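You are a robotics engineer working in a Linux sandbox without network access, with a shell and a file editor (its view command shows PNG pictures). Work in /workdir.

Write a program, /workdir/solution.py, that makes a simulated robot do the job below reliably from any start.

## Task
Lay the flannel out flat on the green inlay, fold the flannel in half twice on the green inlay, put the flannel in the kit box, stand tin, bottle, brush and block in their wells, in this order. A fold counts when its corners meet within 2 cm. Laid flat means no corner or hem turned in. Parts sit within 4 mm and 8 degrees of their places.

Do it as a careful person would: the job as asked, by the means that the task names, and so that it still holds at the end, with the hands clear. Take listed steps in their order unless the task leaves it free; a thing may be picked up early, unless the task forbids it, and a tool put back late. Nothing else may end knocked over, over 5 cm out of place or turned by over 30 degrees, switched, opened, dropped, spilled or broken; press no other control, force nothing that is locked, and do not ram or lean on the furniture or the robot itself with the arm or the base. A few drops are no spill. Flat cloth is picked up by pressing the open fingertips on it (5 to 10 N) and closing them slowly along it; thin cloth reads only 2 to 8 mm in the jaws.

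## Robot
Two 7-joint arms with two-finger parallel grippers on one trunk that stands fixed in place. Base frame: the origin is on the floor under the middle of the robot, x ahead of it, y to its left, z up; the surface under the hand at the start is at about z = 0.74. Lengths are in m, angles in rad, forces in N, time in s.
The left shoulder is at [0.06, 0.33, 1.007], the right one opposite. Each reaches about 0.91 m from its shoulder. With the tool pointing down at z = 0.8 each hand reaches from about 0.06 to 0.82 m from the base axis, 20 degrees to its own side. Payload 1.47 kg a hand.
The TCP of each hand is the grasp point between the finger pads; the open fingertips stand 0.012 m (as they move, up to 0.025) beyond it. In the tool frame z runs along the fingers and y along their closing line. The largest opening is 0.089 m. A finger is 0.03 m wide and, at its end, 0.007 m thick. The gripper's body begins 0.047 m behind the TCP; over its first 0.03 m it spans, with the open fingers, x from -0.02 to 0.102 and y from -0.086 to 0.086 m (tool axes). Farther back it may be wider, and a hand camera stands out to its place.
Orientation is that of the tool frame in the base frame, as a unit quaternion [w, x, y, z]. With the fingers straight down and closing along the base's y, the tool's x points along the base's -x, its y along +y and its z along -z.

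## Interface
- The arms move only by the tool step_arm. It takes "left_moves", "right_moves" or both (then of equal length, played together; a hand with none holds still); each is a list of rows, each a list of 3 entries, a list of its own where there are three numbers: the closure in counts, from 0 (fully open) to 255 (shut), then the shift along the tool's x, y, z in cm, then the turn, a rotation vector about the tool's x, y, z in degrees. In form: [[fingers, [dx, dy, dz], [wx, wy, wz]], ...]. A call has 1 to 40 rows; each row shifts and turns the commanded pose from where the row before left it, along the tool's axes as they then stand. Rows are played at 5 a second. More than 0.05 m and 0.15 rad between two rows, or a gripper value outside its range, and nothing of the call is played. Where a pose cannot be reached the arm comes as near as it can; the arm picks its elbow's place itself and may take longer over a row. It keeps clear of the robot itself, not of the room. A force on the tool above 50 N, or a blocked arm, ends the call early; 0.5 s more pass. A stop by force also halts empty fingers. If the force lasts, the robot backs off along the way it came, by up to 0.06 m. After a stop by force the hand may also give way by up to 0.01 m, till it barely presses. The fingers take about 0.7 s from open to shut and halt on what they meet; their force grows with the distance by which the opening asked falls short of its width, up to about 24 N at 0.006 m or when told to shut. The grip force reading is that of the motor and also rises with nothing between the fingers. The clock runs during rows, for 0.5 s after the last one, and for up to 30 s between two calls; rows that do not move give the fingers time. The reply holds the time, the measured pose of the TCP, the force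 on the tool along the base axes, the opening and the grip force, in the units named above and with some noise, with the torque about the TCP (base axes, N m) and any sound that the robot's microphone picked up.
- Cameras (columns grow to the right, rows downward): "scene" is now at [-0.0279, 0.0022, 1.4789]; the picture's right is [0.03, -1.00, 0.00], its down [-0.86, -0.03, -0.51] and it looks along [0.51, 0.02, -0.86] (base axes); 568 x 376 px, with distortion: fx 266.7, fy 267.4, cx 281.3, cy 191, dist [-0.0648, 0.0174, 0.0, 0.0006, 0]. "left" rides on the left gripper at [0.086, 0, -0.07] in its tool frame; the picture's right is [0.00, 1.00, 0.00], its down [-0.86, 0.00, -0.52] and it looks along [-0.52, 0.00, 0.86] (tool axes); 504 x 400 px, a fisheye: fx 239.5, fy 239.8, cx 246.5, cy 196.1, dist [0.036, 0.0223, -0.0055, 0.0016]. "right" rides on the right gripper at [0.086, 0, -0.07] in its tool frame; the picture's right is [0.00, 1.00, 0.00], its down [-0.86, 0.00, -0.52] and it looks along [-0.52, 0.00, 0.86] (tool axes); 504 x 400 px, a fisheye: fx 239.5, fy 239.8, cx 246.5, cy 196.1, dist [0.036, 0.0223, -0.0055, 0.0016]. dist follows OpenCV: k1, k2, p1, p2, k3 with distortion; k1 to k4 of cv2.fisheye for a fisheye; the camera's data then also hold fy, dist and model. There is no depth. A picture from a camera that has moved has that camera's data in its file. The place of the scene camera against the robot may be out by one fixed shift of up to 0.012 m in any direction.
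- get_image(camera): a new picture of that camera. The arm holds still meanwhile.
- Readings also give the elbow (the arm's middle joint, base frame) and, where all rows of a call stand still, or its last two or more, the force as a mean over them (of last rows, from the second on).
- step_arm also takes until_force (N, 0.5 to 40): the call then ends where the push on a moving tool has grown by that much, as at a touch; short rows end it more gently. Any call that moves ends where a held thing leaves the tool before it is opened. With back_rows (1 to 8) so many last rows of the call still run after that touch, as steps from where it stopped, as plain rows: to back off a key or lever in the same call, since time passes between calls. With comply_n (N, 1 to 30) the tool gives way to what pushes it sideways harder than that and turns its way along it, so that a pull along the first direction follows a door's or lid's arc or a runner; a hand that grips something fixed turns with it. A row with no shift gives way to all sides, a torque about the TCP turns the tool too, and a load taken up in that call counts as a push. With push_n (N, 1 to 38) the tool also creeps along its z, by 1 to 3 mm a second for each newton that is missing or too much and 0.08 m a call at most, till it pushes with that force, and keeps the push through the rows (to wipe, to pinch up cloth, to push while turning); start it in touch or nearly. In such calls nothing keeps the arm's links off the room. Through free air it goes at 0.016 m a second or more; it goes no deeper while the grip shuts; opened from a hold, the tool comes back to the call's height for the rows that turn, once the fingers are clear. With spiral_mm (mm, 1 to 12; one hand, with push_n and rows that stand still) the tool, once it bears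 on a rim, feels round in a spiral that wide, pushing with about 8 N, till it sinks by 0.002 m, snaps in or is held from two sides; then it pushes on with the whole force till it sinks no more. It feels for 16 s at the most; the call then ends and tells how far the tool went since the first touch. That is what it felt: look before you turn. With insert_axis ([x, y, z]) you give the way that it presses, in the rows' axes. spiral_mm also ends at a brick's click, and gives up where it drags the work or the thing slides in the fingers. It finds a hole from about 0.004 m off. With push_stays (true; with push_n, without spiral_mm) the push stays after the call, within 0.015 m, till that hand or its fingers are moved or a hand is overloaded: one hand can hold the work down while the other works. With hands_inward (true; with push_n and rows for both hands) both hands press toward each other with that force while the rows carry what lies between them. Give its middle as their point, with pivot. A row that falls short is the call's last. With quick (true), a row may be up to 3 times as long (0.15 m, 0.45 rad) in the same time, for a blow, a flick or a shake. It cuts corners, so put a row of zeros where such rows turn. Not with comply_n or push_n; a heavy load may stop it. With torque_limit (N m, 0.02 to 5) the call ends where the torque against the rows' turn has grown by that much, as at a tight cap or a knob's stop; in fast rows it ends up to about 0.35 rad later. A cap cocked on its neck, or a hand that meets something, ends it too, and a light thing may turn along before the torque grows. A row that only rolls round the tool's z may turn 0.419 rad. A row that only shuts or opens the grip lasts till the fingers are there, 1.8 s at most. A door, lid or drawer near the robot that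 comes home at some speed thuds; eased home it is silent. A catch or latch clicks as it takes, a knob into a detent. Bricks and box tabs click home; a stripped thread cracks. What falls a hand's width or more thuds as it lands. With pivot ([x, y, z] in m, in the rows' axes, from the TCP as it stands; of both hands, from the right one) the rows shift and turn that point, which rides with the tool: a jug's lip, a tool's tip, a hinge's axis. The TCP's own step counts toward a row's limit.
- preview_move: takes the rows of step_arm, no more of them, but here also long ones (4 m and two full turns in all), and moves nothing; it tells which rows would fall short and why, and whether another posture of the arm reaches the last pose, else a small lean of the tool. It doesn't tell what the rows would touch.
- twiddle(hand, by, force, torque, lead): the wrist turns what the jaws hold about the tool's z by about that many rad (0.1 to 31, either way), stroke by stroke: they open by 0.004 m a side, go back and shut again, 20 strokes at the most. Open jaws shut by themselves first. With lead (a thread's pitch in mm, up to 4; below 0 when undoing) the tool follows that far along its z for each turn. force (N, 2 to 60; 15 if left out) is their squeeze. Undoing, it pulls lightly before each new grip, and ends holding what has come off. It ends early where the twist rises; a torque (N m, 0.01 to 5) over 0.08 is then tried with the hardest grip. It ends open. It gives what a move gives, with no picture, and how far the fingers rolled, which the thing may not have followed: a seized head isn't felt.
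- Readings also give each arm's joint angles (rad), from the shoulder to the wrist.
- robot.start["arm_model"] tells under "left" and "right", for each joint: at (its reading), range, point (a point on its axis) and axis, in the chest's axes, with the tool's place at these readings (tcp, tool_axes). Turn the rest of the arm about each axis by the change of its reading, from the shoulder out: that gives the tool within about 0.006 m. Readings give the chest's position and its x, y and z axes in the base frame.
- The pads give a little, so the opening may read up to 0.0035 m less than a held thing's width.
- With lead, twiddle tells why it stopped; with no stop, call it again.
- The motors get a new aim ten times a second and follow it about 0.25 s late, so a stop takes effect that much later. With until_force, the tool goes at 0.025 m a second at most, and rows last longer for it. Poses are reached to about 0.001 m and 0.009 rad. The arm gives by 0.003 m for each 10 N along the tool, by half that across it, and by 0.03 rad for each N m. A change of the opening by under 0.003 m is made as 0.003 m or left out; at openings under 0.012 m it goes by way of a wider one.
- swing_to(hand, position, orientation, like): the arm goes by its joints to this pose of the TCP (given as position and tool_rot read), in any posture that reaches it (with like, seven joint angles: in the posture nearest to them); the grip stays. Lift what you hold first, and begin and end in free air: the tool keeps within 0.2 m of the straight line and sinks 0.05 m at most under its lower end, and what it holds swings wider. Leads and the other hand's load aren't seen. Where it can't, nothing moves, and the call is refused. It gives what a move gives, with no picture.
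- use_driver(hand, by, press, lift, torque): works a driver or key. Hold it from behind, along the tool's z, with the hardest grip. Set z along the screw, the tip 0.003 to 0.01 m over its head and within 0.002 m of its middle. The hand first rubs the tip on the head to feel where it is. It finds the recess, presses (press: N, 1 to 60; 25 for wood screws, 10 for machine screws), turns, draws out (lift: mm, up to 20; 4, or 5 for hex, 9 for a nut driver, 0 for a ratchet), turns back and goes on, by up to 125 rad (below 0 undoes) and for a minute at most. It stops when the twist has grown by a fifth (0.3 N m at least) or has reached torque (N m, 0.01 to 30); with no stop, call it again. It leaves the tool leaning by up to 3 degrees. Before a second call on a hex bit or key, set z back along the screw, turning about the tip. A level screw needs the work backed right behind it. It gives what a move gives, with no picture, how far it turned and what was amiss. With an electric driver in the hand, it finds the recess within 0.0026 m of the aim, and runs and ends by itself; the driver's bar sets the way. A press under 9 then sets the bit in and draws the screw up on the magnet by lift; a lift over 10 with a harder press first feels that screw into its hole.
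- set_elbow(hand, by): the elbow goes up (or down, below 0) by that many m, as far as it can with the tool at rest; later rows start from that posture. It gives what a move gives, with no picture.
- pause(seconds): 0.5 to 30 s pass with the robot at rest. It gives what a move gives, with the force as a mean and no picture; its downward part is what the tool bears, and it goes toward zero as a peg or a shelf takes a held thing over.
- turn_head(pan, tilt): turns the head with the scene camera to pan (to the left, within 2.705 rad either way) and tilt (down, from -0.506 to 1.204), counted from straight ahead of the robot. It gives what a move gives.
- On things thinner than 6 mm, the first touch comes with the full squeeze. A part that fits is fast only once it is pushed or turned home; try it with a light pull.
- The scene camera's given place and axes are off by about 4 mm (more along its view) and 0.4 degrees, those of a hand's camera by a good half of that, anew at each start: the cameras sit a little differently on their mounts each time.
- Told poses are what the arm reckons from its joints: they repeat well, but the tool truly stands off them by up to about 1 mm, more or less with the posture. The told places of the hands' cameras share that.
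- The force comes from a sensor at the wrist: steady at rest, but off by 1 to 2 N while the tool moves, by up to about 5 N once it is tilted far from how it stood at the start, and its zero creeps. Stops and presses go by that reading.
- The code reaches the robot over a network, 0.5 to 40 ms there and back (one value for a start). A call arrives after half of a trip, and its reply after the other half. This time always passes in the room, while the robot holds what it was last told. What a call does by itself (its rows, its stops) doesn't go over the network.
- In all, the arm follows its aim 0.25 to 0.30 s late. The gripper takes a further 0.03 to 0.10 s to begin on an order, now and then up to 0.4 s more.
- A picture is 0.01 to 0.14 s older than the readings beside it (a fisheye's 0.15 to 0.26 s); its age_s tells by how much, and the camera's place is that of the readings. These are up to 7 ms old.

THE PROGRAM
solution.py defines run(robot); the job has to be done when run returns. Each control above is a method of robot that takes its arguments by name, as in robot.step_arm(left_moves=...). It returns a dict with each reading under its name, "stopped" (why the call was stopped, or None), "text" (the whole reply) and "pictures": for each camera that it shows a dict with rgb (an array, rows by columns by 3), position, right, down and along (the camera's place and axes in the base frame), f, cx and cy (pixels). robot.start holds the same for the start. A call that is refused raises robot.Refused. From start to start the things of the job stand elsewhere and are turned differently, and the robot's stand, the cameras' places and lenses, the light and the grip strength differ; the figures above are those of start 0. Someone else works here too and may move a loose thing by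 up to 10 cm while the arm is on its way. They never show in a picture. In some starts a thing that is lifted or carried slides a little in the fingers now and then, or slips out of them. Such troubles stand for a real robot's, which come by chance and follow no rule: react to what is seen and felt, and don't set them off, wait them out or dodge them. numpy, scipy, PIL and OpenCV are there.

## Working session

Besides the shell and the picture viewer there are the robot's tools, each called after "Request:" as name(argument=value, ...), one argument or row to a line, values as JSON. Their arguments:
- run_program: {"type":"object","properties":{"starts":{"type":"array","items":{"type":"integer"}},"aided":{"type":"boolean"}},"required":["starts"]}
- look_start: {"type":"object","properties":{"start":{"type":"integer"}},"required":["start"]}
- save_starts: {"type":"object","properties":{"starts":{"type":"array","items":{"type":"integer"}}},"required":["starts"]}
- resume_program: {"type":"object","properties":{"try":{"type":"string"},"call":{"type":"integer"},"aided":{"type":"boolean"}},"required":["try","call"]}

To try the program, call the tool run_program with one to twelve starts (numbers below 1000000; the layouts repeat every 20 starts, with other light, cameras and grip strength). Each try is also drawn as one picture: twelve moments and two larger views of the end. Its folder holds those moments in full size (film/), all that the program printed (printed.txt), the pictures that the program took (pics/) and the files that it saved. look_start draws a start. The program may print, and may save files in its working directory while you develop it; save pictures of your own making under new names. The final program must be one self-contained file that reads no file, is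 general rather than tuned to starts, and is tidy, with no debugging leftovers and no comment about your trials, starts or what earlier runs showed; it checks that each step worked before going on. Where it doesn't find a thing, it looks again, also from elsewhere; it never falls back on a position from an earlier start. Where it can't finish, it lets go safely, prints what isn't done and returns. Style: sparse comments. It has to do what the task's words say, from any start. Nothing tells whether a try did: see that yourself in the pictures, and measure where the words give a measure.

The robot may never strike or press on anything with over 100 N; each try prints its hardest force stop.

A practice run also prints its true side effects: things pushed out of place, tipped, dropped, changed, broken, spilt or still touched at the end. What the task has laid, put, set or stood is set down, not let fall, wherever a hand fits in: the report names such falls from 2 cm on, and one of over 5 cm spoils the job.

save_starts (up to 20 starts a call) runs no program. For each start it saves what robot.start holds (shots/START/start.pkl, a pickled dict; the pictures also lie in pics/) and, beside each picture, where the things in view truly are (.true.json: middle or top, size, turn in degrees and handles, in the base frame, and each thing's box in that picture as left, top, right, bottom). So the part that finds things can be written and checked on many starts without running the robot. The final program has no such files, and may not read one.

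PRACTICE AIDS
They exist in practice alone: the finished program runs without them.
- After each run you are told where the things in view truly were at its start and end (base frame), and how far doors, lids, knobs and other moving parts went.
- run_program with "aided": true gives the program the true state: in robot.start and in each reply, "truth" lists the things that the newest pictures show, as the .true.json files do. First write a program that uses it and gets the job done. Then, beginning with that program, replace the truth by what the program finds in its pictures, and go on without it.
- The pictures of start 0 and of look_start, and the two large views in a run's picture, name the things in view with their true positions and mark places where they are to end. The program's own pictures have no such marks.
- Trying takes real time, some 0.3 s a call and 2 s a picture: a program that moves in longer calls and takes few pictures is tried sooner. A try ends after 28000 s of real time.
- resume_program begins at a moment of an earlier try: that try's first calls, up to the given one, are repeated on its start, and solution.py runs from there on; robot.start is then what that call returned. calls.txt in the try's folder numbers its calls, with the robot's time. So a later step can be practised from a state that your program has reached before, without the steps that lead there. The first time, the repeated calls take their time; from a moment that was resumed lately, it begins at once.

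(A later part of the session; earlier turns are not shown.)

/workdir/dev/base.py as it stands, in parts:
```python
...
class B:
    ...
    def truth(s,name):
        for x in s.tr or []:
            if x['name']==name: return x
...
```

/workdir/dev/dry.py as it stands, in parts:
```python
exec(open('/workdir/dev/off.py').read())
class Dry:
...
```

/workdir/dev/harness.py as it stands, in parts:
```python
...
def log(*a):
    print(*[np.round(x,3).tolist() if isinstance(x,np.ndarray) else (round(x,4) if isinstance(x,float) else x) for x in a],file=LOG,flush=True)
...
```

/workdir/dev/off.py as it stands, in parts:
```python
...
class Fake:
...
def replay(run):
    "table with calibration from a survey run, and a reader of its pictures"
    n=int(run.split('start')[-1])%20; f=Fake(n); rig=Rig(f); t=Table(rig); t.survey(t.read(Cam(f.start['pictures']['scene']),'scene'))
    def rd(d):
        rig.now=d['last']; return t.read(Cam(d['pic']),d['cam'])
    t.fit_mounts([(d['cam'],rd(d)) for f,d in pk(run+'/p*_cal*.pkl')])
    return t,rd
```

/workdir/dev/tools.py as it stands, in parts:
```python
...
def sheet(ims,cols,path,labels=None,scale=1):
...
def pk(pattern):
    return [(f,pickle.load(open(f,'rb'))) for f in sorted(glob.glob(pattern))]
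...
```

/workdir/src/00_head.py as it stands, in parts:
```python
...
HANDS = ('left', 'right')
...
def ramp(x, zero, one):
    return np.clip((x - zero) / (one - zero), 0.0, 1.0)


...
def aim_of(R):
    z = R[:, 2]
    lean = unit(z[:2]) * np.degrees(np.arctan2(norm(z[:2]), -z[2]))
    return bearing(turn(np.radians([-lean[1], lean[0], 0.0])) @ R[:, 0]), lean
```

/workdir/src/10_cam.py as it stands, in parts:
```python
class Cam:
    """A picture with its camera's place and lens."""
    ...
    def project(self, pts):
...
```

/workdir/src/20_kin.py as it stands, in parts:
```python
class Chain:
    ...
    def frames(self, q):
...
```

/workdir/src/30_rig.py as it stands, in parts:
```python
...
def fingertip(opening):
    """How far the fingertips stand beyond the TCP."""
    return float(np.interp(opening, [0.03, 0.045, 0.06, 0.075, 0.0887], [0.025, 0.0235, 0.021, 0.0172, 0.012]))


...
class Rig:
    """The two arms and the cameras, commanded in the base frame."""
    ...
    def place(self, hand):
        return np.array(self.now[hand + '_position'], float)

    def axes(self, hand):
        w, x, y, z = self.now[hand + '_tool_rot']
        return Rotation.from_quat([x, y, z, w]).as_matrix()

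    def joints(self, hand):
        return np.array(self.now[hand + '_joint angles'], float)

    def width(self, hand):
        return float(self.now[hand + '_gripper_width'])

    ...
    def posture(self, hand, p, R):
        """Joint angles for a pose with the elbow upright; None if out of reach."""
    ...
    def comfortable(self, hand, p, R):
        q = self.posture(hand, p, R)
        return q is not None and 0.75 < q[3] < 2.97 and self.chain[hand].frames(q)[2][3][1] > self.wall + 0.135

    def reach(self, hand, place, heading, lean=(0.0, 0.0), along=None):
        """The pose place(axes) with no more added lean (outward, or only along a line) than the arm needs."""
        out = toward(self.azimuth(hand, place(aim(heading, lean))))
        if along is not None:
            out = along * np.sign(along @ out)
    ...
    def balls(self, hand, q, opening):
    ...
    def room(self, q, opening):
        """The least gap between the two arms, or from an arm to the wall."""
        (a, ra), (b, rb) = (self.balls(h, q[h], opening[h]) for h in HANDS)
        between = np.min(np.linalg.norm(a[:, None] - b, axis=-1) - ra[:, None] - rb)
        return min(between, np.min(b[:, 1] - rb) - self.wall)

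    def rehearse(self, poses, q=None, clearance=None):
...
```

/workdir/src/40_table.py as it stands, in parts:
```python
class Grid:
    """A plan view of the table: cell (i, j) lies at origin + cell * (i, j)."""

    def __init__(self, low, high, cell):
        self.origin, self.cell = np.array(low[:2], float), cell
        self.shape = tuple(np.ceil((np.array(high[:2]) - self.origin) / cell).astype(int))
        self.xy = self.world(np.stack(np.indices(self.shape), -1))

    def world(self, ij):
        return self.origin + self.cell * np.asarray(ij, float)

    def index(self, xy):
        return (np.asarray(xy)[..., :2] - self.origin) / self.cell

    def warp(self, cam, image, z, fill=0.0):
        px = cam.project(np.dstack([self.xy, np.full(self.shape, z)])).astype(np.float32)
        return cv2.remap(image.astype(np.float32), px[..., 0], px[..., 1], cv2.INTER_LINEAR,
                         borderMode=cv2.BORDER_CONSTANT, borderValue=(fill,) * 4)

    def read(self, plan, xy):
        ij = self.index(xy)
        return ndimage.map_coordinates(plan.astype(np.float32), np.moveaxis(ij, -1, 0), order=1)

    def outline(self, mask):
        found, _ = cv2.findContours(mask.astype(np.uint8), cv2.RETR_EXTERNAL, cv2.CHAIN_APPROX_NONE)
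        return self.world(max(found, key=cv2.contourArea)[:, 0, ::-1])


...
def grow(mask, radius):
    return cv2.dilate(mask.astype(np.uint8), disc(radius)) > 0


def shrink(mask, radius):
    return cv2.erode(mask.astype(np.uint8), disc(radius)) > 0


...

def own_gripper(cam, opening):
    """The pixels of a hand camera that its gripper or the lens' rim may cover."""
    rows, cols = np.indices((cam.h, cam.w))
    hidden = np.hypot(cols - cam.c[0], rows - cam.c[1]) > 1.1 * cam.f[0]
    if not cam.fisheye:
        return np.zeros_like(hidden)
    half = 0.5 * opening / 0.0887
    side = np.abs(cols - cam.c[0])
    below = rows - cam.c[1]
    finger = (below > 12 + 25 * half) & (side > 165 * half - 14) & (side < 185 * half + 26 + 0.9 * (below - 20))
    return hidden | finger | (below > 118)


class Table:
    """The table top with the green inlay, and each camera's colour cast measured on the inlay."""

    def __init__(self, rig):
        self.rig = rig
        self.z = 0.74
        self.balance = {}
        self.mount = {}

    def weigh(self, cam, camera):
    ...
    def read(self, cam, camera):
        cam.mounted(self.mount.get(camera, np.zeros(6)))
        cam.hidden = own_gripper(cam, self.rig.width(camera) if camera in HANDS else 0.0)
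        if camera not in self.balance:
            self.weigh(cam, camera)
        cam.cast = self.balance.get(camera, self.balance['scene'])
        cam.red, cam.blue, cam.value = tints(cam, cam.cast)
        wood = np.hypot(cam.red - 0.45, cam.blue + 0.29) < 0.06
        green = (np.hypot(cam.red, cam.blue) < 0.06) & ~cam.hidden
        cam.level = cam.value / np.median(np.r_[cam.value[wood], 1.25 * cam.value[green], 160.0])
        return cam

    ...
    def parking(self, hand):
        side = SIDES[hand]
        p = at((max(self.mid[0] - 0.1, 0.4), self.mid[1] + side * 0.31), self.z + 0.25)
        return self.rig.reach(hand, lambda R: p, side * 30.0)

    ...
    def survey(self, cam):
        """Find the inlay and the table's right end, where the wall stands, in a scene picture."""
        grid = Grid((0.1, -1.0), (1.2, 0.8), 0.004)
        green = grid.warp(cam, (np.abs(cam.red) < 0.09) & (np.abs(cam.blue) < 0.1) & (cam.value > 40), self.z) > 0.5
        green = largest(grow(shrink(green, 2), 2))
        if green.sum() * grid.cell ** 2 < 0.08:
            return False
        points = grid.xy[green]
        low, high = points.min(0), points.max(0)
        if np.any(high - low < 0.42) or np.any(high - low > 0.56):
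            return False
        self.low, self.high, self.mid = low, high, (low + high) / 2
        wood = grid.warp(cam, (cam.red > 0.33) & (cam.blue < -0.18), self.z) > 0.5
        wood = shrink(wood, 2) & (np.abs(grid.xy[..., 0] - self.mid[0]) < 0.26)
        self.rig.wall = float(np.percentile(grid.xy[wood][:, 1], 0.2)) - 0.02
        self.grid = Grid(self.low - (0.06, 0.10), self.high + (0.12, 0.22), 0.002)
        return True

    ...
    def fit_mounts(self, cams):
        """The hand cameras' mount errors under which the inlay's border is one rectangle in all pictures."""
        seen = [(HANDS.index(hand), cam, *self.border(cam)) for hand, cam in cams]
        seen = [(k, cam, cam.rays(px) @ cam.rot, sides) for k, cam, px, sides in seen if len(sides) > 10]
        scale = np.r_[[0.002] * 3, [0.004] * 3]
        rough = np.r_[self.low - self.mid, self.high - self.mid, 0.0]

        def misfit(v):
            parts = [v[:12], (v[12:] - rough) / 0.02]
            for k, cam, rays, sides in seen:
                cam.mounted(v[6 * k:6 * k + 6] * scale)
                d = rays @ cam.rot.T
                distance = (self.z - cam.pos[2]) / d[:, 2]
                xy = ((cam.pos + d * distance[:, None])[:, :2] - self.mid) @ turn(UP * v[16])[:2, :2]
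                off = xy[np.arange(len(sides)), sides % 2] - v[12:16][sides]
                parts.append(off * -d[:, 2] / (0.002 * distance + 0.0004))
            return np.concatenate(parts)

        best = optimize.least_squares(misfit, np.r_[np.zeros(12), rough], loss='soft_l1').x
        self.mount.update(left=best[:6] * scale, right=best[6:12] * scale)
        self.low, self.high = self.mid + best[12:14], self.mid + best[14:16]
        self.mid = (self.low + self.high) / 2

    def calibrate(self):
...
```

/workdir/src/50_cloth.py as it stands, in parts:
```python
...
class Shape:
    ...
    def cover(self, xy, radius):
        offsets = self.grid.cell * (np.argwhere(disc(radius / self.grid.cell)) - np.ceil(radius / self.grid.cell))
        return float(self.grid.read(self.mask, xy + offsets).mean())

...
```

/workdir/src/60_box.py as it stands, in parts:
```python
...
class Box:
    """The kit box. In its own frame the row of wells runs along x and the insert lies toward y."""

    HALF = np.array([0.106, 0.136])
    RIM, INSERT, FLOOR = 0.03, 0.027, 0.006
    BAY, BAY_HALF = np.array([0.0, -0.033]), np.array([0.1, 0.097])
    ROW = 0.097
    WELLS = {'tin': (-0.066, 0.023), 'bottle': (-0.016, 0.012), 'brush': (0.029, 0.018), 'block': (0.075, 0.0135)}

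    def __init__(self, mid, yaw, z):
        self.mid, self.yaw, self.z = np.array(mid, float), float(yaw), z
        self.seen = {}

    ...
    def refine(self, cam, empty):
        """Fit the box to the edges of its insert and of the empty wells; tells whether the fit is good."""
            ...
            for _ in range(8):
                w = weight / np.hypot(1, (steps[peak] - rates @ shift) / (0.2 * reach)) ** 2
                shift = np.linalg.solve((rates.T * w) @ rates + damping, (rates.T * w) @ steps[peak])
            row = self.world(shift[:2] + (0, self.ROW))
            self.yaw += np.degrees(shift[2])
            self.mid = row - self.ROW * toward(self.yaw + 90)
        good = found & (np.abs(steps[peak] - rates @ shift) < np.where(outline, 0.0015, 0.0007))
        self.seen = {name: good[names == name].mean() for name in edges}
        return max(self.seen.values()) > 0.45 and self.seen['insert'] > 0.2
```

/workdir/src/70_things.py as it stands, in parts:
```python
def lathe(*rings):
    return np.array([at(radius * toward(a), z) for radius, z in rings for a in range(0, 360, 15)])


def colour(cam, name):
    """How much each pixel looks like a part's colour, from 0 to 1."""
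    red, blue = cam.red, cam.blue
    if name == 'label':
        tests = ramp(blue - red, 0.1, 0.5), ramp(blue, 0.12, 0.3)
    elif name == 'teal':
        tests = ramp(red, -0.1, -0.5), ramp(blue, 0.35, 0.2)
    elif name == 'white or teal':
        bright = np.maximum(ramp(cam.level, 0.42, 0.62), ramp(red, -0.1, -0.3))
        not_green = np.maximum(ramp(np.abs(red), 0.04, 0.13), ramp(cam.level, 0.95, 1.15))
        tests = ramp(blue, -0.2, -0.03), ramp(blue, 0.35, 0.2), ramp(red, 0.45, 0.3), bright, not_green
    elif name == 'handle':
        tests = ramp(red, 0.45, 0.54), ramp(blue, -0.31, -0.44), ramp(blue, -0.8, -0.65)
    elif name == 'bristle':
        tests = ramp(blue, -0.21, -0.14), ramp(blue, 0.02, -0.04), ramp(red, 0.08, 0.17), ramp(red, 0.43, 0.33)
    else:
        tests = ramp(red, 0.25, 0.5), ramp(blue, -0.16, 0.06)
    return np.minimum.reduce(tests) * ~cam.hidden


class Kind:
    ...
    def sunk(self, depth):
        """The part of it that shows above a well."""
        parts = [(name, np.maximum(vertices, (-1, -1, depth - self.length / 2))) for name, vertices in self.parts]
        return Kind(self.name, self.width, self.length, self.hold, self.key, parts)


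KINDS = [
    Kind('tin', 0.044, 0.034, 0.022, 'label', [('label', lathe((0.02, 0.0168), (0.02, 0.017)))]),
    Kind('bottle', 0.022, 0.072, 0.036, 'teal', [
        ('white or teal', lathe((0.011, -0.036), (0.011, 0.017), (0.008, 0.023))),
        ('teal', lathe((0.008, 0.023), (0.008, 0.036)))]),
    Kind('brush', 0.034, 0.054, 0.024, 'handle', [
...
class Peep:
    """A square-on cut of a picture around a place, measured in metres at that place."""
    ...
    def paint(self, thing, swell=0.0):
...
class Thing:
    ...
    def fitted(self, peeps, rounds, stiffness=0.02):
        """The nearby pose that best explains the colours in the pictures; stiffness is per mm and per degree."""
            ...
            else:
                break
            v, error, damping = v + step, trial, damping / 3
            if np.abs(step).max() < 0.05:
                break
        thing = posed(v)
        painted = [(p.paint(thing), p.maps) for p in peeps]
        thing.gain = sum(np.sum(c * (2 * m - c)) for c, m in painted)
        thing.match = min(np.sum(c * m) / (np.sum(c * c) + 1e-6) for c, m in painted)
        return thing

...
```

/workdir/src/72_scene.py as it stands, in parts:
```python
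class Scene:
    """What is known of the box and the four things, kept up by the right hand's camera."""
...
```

View /tmp/a.png

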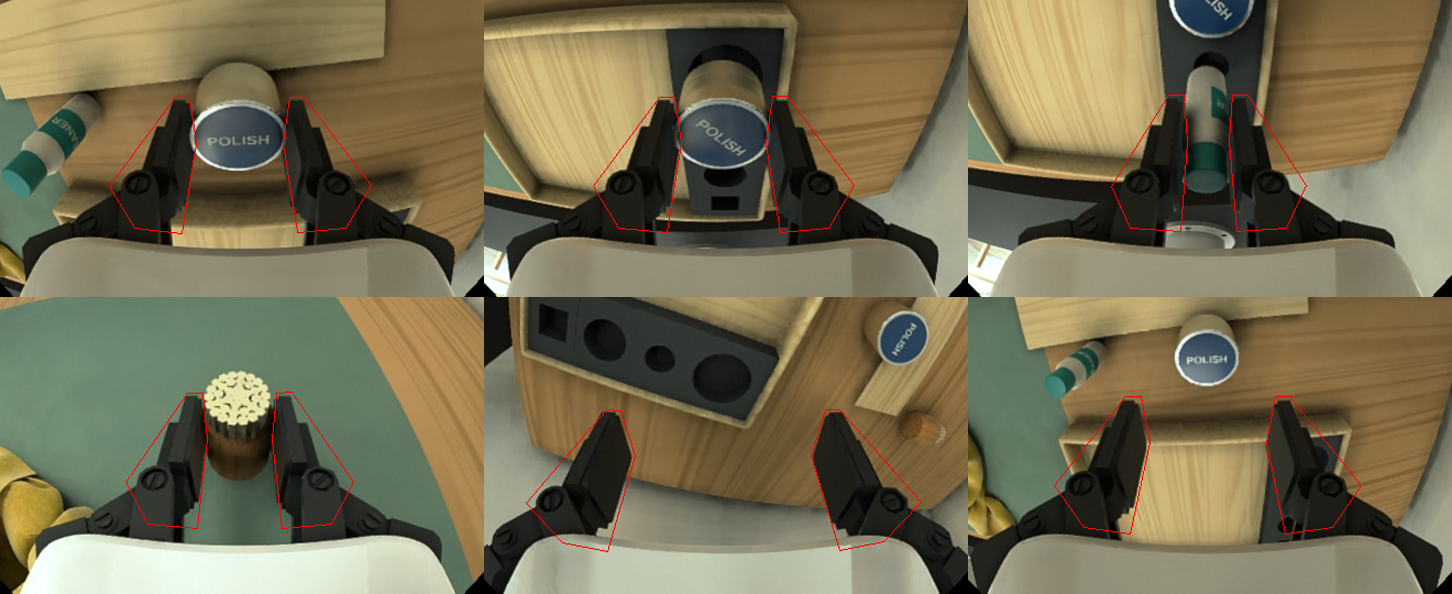

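```bash
cd /workdir && cp -r src /tmp/src_bak1 && python3 - <<'E'
import re
def sub(path, old, new):
    s=open(path).read(); assert s.count(old)==1,(path,old[:50],s.count(old)); open(path,'w').write(s.replace(old,new))
s=open('src/40_table.py').read()
a=s.index('def own_gripper'); b=s.index('class Table')
s=s[:a]+'''def own_gripper(cam, p, R, opening):
    """The pixels of a hand camera that its gripper or the lens' rim may cover."""
    rows, cols = np.indices((cam.h, cam.w))
    hidden = np.uint8((np.hypot(cols - cam.c[0], rows - cam.c[1]) > 1.1 * cam.f[0]) | (rows - cam.c[1] > 138))
    profile = np.array([(0, 0.001), (0.009, 0.001), (0, -0.055), (0.03, -0.045), (0.06, -0.06)])
    profile += (opening / 2 - 0.0007, fingertip(opening))
    for side in (-1, 1):
        finger = np.array([(x, side * y, z) for x in (-0.016, 0.016) for y, z in profile])
        cv2.fillConvexPoly(hidden, cv2.convexHull(np.int32(np.round(cam.project(p + finger @ R.T)))), 1)
    return hidden > 0


'''+s[b:]
open('src/40_table.py','w').write(s)
sub('src/40_table.py',"""        cam.hidden = own_gripper(cam, self.rig.width(camera) if camera in HANDS else 0.0)
""","""        cam.hidden = np.zeros((cam.h, cam.w), bool)
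        if camera in HANDS:
            cam.hidden = own_gripper(cam, self.rig.place(camera), self.rig.axes(camera), self.rig.width(camera))
""")
sub('src/40_table.py',"""        wood = grid.warp(cam, (cam.red > 0.33) & (cam.blue < -0.18), self.z) > 0.5
        wood = shrink(wood, 2) & (np.abs(grid.xy[..., 0] - self.mid[0]) < 0.26)
        self.rig.wall = float(np.percentile(grid.xy[wood][:, 1], 0.2)) - 0.02
""","""        wood = grid.warp(cam, (cam.red > 0.3) & (cam.blue < -0.14), self.z) > 0.5
        wood = grow(shrink(wood, 2), 2)[np.abs(grid.xy[:, 0, 0] - self.mid[0]) < 0.24]
        self.rig.wall = float(np.percentile(grid.xy[0, wood[wood.any(1)].argmax(1), 1], 20)) + WALL_MARGIN
""")
sub('src/40_table.py',"class Grid:","WALL_MARGIN = 0.01\n\n\nclass Grid:")
E
cat > /tmp/w.py <<'E'
exec(open('/workdir/dev/off.py').read())
for i in range(20):
    f=Fake(i); rig=Rig(f); t=Table(rig); cam=t.read(Cam(f.start['pictures']['scene']),'scene'); t.survey(cam)
    G=truth(i)['green inlay']['top']
    print(i,round(rig.wall-G[1],3),round(t.mid[1]-G[1],3),round(rig.wall-t.mid[1],3), end=' | ')
print()
for n in (2,13,4):
    t,rd=replay('/workdir/runs/021_start%d'%n)
    import subprocess; print(subprocess.getoutput("grep -n -E '^(SEATED|BOX|TROUBLE)' /workdir/runs/021_start%d/log.txt | cut -c1-150; ls /workdir/runs/021_start%d | grep box | tr '\n' ' '"%(n,n)))
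E
python3 /tmp/w.py
```

```text
0 -0.678 0.0 -0.678 | 1 -0.672 0.008 -0.68 | 2 -0.672 0.002 -0.674 | 3 -0.676 -0.004 -0.672 | 4 -0.69 -0.014 -0.676 | 5 -0.674 -0.004 -0.67 | 6 -0.658 0.012 -0.67 | 7 -0.66 0.012 -0.672 | 8 -0.674 0.004 -0.678 | 9 -0.666 0.002 -0.668 | 10 -0.668 0.004 -0.672 | 11 -0.676 -0.006 -0.67 | 12 -0.672 -0.002 -0.67 | 13 -0.67 0.006 -0.676 | 14 -0.682 -0.006 -0.676 | 15 -0.678 -0.006 -0.672 | 16 -0.664 0.002 -0.666 | 17 -0.668 0.002 -0.67 | 18 -0.68 -0.006 -0.674 | 19 -0.664 0.004 -0.668 | 
48:BOX [0.4234, -0.3129] 270.2889 [0.424, -0.314, 0.755]
81:BOX [0.4236, -0.3127] 270.3896 [0.424, -0.314, 0.755]
82:SEATED False tin [0.5201, -0.2461] {'name': 'polish tin', 'centre': [0.521, -0.246, 0.765], 'size': [0.045, 0.045, 0.034], 'yaw': -20.0, 'tilt': 0,
121:BOX [0.4236, -0.3128] 270.388 [0.424, -0.314, 0.755]
122:SEATED True tin [0.5201, -0.2461] {'name': 'polish tin', 'centre': [0.52, -0.247, 0.765], 'size': [0.045, 0.045, 0.034], 'yaw': 54.0, 'tilt': 0, '
190:BOX [0.4238, -0.3127] 270.353 [0.424, -0.314, 0.755]
191:SEATED True bottle [0.5207, -0.2961] {'name': 'cleaner bottle', 'centre': [0.52, -0.296, 0.784], 'size': [0.022, 0.022, 0.072], 'yaw': -172.0, 'ti
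224:BOX [0.4242, -0.313] 270.5185 [0.424, -0.314, 0.755]
225:SEATED True brush [0.5214, -0.3411] {'name': 'round brush', 'centre': [0.522, -0.341, 0.775], 'size': [0.034, 0.034, 0.054], 'yaw': 154.0, 'tilt':
282:BOX [0.4245, -0.3098] 270.3368 [0.425, -0.311, 0.755]
283:SEATED True block [0.5219, -0.3843] {'name': 'buffing block', 'centre': [0.523, -0.386, 0.778], 'size': [0.025, 0.025, 0.06], 'yaw': -179.0, 'tilt
p042_box.pkl p044_box.pkl p046_box.pkl p067_box.pkl p069_box.pkl p071_box.pkl p097_box.pkl p099_box.pkl p101_box.pkl p148_box.pkl p150_box.pkl p152_box.pkl p173_box.pkl p175_box.pkl p177_box.pkl p215_box.pkl p217_box.pkl p219_box.pkl 
49:BOX [0.3803, -0.1407] 97.1637 [0.38, -0.141, 0.755]
83:BOX [0.3794, -0.1405] 97.006 [0.38, -0.141, 0.755]
84:SEATED False tin [0.2912, -0.2178] {'name': 'polish tin', 'centre': [0.291, -0.219, 0.765], 'size': [0.045, 0.045, 0.034], 'yaw': -75.0, 'tilt': 0,
139:TROUBLE the tin is not to be found
p043_box.pkl p045_box.pkl p047_box.pkl p069_box.pkl p071_box.pkl p073_box.pkl 
50:BOX [0.3612, -0.2795] 175.6588 [0.361, -0.28, 0.755]
105:BOX [0.3613, -0.2795] 175.6601 [0.361, -0.28, 0.755]
106:SEATED True tin [0.4198, -0.3812] {'name': 'polish tin', 'centre': [0.42, -0.381, 0.765], 'size': [0.045, 0.045, 0.034], 'yaw': -141.0, 'tilt': 0,
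138:BOX [0.3613, -0.2794] 175.7783 [0.361, -0.28, 0.755]
139:SEATED True bottle [0.3701, -0.3773] {'name': 'cleaner bottle', 'centre': [0.371, -0.377, 0.784], 'size': [0.022, 0.022, 0.072], 'yaw': -22.0, 'ti
195:BOX [0.3614, -0.2789] 175.7947 [0.361, -0.279, 0.755]
196:SEATED True brush [0.3254, -0.3735] {'name': 'round brush', 'centre': [0.325, -0.373, 0.775], 'size': [0.034, 0.034, 0.054], 'yaw': 23.0, 'tilt': 
286:TROUBLE the wells are not to be seen
p044_box.pkl p046_box.pkl p048_box.pkl p085_box.pkl p087_box.pkl p089_box.pkl p109_box.pkl p111_box.pkl p113_box.pkl p151_box.pkl p153_box.pkl p155_box.pkl p194_box.pkl p196_box.pkl p198_box.pkl 
```

```bash
cd /workdir && cat > /tmp/w.py <<'E'
exec(open('/workdir/dev/off.py').read())
Box.FLOOR=0.008
ims=[]
for n,ks,(m,yaw) in ((2,(67,69,71),([0.4236, -0.3127],270.39)),(13,(69,71,73),([0.3794, -0.1405],97.0)),(4,(194,196,198),([0.3614, -0.2789],175.8))):
    t,rd=replay('/workdir/runs/021_start%d'%n); sc=Scene(t); sc.box=Box(m,yaw,0.74)
    cams=[rd(pk('/workdir/runs/021_start%d/p%03d_box.pkl'%(n,k))[0][1]) for k in ks]
    for kind in KINDS[:1] if n!=4 else KINDS:
        seat=sc.seat(kind.sunk(Box.INSERT-Box.FLOOR)); peeps=[Peep(cam, seat.kind, seat.mid, 0.002) for cam in cams]
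        th=seat.fitted(peeps,10,0.1); print(n,kind.name,np.round((th.mid-seat.mid)*1e3,1),round(th.tilt,1),[round(np.sum(p.paint(th)*p.maps)/np.sum(p.paint(th)**2),2) for p in peeps])
    for cam in cams:
        b=Box(m,yaw,0.74); print('   refine',b.refine(cam,[] if n==4 else ['bottle','brush','block']),{k:round(v,2) for k,v in b.seen.items()},np.round((b.mid-m)*1e3,1))
        im=cam.rgb[...,::-1].copy(); im[...,2]=np.maximum(im[...,2],colour(cam,'label')*255); ims.append(im[:330])
sheet(ims,3,'/tmp/a.png',None,0.8)
E
python3 /tmp/w.py
```

```text
2 tin [ 3.7  0.4 -0.6] 8.9 [np.float64(0.85), np.float64(0.55), np.float64(0.85)]
   refine True {'bottle': np.float64(1.0), 'brush': np.float64(1.0), 'block': np.float64(0.97), 'insert': np.float64(0.7)} [-0.6  0.6]
   refine True {'bottle': np.float64(1.0), 'brush': np.float64(1.0), 'block': np.float64(0.89), 'insert': np.float64(0.78)} [ 0.6 -0.1]
   refine True {'bottle': np.float64(1.0), 'brush': np.float64(1.0), 'block': np.float64(1.0), 'insert': np.float64(0.83)} [-0.1 -0.8]
13 tin [  0.7 -10.4   4.3] 37.2 [np.float64(0.69), np.float64(0.72), np.float64(0.03)]
   refine True {'bottle': np.float64(1.0), 'brush': np.float64(1.0), 'block': np.float64(1.0), 'insert': np.float64(0.88)} [0.2 0.7]
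   refine True {'bottle': np.float64(1.0), 'brush': np.float64(1.0), 'block': np.float64(1.0), 'insert': np.float64(0.41)} [ 0.1 -0.4]
   refine True {'bottle': np.float64(1.0), 'brush': np.float64(1.0), 'block': np.float64(0.92), 'insert': np.float64(0.67)} [-0.2 -0. ]
4 tin [-0.5  0.5  2.1] 2.5 [np.float64(0.81), np.float64(0.85), np.float64(nan)]
4 bottle [0.5 1.6 2.9] 1.5 [np.float64(nan), np.float64(1.07), np.float64(0.42)]
4 brush [0.  0.5 1.5] 1.3 [np.float64(0.83), np.float64(0.8), np.float64(0.89)]
4 block [-0.1  0.5 -0.4] 1.5 [np.float64(1.05), np.float64(1.06), np.float64(1.04)]
   refine False {'insert': np.float64(0.38)} [0.3 0. ]
   refine True {'insert': np.float64(0.56)} [-4.   0.5]
   refine True {'insert': np.float64(0.45)} [-0.  -0.1]/tmp/w.py:9: RuntimeWarning: invalid value encountered in scalar divide
  th=seat.fitted(peeps,10,0.1); print(n,kind.name,np.round((th.mid-seat.mid)*1e3,1),round(th.tilt,1),[round(np.sum(p.paint(th)*p.maps)/np.sum(p.paint(th)**2),2) for p in peeps])
```

View /tmp/a.png

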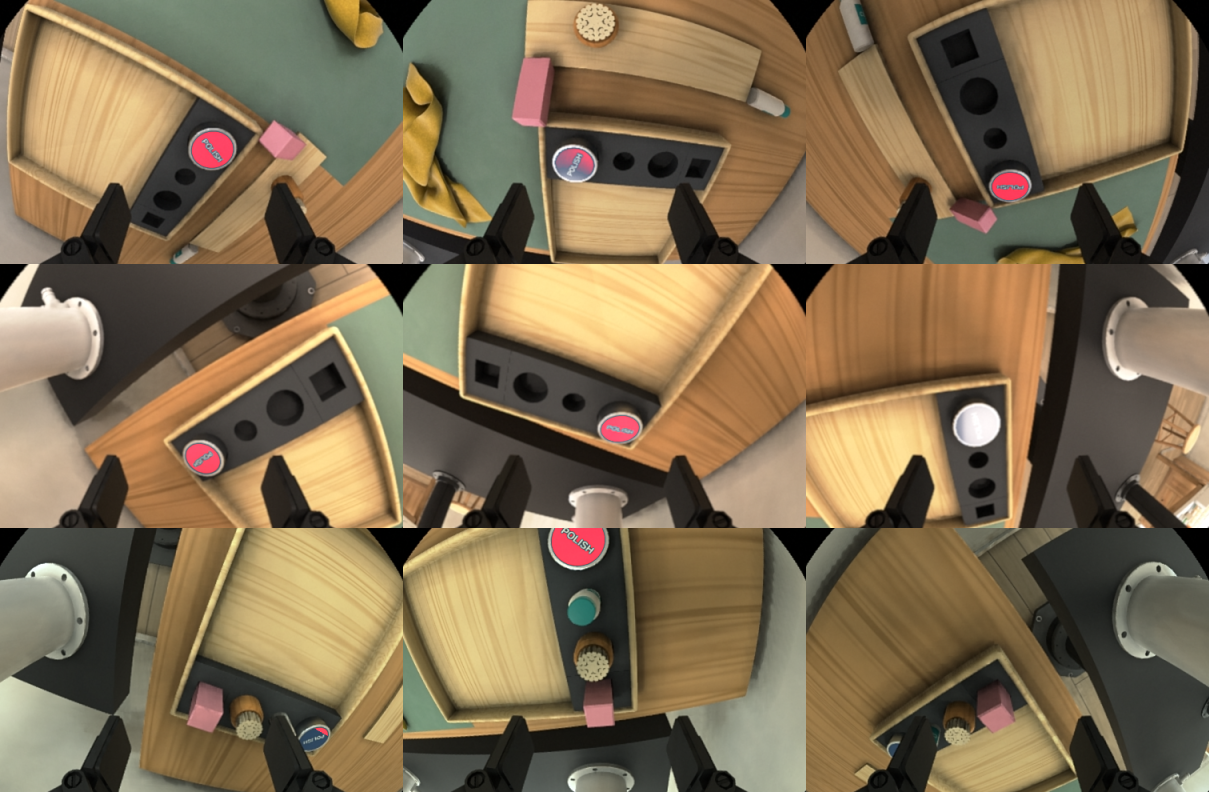

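```bash
cd /workdir && ls runs/020_start3 | tr '\n' ' '; cat > /tmp/w.py <<'E'
exec(open('/workdir/dev/off.py').read())
def lid(cam):
    red,blue=cam.red,cam.blue
    label=np.minimum(ramp(blue - red, 0.1, 0.5), ramp(blue, 0.12, 0.3))
    glare=np.minimum.reduce([ramp(blue,0.0,0.08),ramp(red,0.36,0.26),ramp(cam.level,0.5,0.7),np.maximum(ramp(red,-0.15,-0.05),ramp(blue,0.2,0.3))])
    return label,glare
ims=[]
for n in (0,2,4,5,9,13):
    t,rd=replay('/workdir/runs/021_start%d'%n)
    L=pk('/workdir/runs/021_start%d/p*_insp.pkl'%n)[:3]+pk('/workdir/runs/021_start%d/p*_box.pkl'%n)[3:6]
    for f,d in L:
        cam=rd(d); x=[x for x in d['truth'] if x['name']=='polish tin']
        if not x: continue
        c=np.int32(cam.project(np.array(x[0]['centre'])+[0,0,0.01])); a,b=lid(cam)
        cut=lambda im: cv2.getRectSubPix(im,(100,100),(float(c[0]),float(c[1])))
        ims+=[cut(cam.rgb[...,::-1].copy()),cut(np.uint8(np.dstack([a,np.maximum(a,b),b])*255))]
sheet(ims,12,'/tmp/a.png',None,1.0)
E
python3 /tmp/w.py
```

```text
calls.txt film film.png log.txt p005_calleft.pkl p007_calleft.pkl p009_calleft.pkl p011_calleft.pkl p013_calleft.pkl p015_calleft.pkl p017_calleft.pkl p020_calright.pkl p022_calright.pkl p024_calright.pkl p026_calright.pkl p028_calright.pkl p030_calright.pkl p032_calright.pkl p035_wide.pkl p037_box.pkl p040_box.pkl p042_box.pkl p044_items.pkl p046_items.pkl p048_items.pkl p050_items.pkl pics printed.txt solution.py 
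```

View /tmp/a.png

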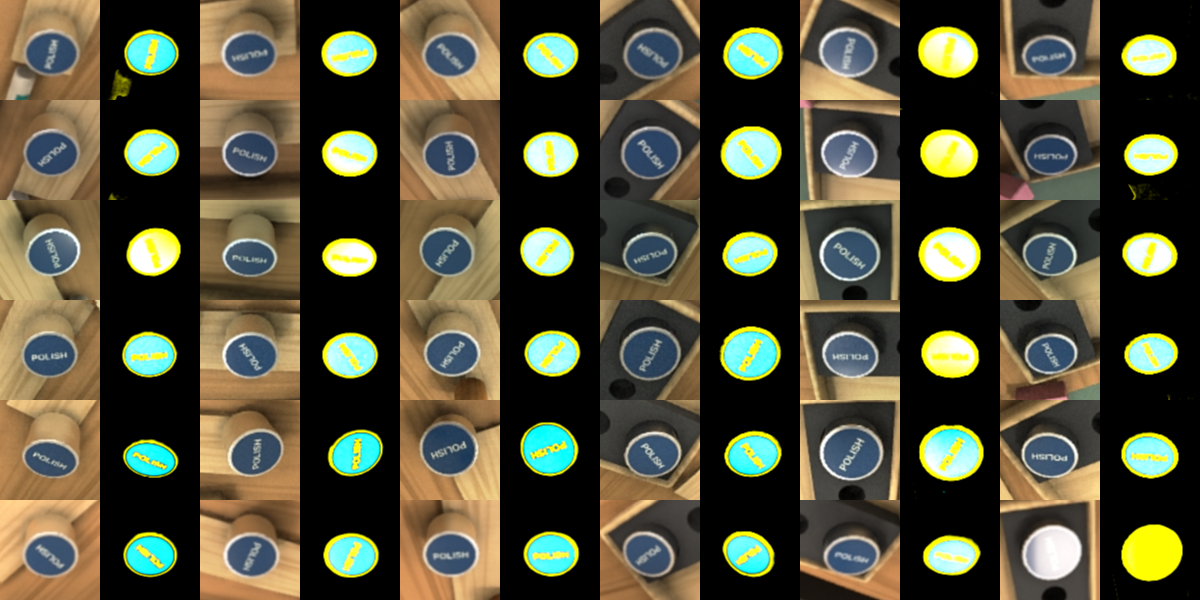

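```bash
cd /workdir && cat > /tmp/ed.py <<'E'
def sub(path, old, new):
    path='/workdir/src/'+path
    s=open(path).read(); assert s.count(old)==1,(path,old[:60],s.count(old)); open(path,'w').write(s.replace(old,new))
def cut(path, start, end, new):
    path='/workdir/src/'+path
    s=open(path).read(); a=s.index(start); b=s.index(end,a) if end else len(s); open(path,'w').write(s[:a]+new+s[b:])
E
python3 - <<'E'
exec(open('/tmp/ed.py').read())
sub('70_things.py',"""    elif name == 'teal':
""","""    elif name == 'lid':
        bright = ramp(blue, 0.0, 0.08), ramp(red, 0.36, 0.26), ramp(cam.level, 0.5, 0.7), ramp(red, -0.15, -0.05)
        tests = [np.maximum(np.minimum.reduce(bright), colour(cam, 'label'))]
    elif name == 'teal':
""")
sub('70_things.py',"[('label', lathe((0.02, 0.0168), (0.02, 0.017)))]","[('lid', lathe((0.022, 0.0162), (0.022, 0.017)))]")
sub('70_things.py',"""        thing.match = min(np.sum(c * m) / (np.sum(c * c) + 1e-6) for c, m in painted)
""","""        thing.match = min([np.sum(c * m) / np.sum(c * c) for c, m in painted if np.sum(c * c) > 10], default=0.0)
""")
sub('60_box.py',"RIM, INSERT, FLOOR = 0.03, 0.027, 0.006","RIM, INSERT, FLOOR = 0.03, 0.027, 0.008")
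sub('60_box.py',"return max(self.seen.values()) > 0.45 and self.seen['insert'] > 0.2","return max(self.seen.values()) > (0.45 if empty else 0.3) and self.seen['insert'] > 0.2")
sub('40_table.py',"""        self.low, self.high = self.mid + best[12:14], self.mid + best[14:16]
        self.mid = (self.low + self.high) / 2
""","""        self.rig.wall += (best[13] + best[15]) / 2
        self.low, self.high = self.mid + best[12:14], self.mid + best[14:16]
        self.mid = (self.low + self.high) / 2
""")
sub('40_table.py',"WALL_MARGIN = 0.01\n","WALL_MARGIN = 0.012\n")
sub('30_rig.py',"""        return q is not None and 0.75 < q[3] < 2.97 and self.chain[hand].frames(q)[2][3][1] > self.wall + 0.135
""","""        return q is not None and 0.75 < q[3] < 2.97 and self.off_wall(hand, q) > 0.008

    def off_wall(self, hand, q):
        points, radii = self.balls(hand, q, 0.0887)
        return np.min(points[:, 1] - radii) - self.wall
""")
sub('30_rig.py',"""        q = self.posture(hand, p, R)
        if q is None:
            return False
        x, y, z, w""","""        q = self.posture(hand, p, R)
        if q is None:
            return False
        gaps = [self.off_wall(hand, between) for between in np.linspace(self.joints(hand), q, 16)]
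        if min(gaps) < min(gaps[0] - 0.004, 0.0):
            return False
        x, y, z, w""")
sub('30_rig.py',"""        return min(between, np.min(b[:, 1] - rb) - self.wall)
""","""        return min(between, np.min(b[:, 1] - rb) - self.wall + 0.004)
""")
E
python3 - <<'E'
exec(open('/workdir/dev/off.py').read())
for i in range(20):
    f=Fake(i); rig=Rig(f); t=Table(rig); cam=t.read(Cam(f.start['pictures']['scene']),'scene'); t.survey(cam)
    q=rig.posture('right',*t.parking('right'))
    print(i,np.round([rig.off_wall('right',x) for x in np.linspace(rig.joints('right'),q,8)],3), round(aim_of(t.parking('right')[1])[1][0]))
E
```

```text
0 [-0.019 -0.001  0.019  0.039  0.06   0.08   0.098  0.116] 0
1 [-0.009  0.001  0.011  0.022  0.032  0.043  0.053  0.063] 0
2 [-0.005  0.019  0.045  0.073  0.101  0.127  0.151  0.17 ] 0
3 [0.077 0.107 0.127 0.131 0.118 0.096 0.078 0.065] 0
4 [0.013 0.028 0.044 0.061 0.078 0.095 0.112 0.128] 0
5 [0.127 0.149 0.161 0.158 0.168 0.194 0.187 0.182] 0
6 [-0.022 -0.009  0.004  0.017  0.028  0.039  0.049  0.058] 0
7 [-0.026 -0.015 -0.004  0.008  0.019  0.03   0.041  0.051] 0
8 [-0.002  0.004  0.01   0.016  0.022  0.027  0.033  0.038] 0
9 [-0.016 -0.01  -0.004  0.001  0.007  0.012  0.017  0.022] 0
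10 [0.102 0.123 0.129 0.113 0.098 0.086 0.077 0.071] 0
11 [0.106 0.131 0.145 0.127 0.109 0.092 0.077 0.065] 0
12 [-0.005  0.004  0.013  0.022  0.032  0.042  0.052  0.061] 0
13 [0.    0.003 0.006 0.009 0.012 0.015 0.018 0.021] 0
14 [0.051 0.054 0.055 0.055 0.054 0.051 0.047 0.042] 0
15 [0.067 0.103 0.13  0.138 0.157 0.152 0.138 0.123] 0
16 [0.03  0.038 0.046 0.054 0.061 0.068 0.074 0.08 ] 0
17 [-0.015 -0.005  0.005  0.016  0.027  0.038  0.048  0.058] 0
18 [0.001 0.011 0.021 0.031 0.041 0.051 0.06  0.069] 0
19 [0.03  0.034 0.038 0.042 0.046 0.051 0.055 0.06 ] 0
```

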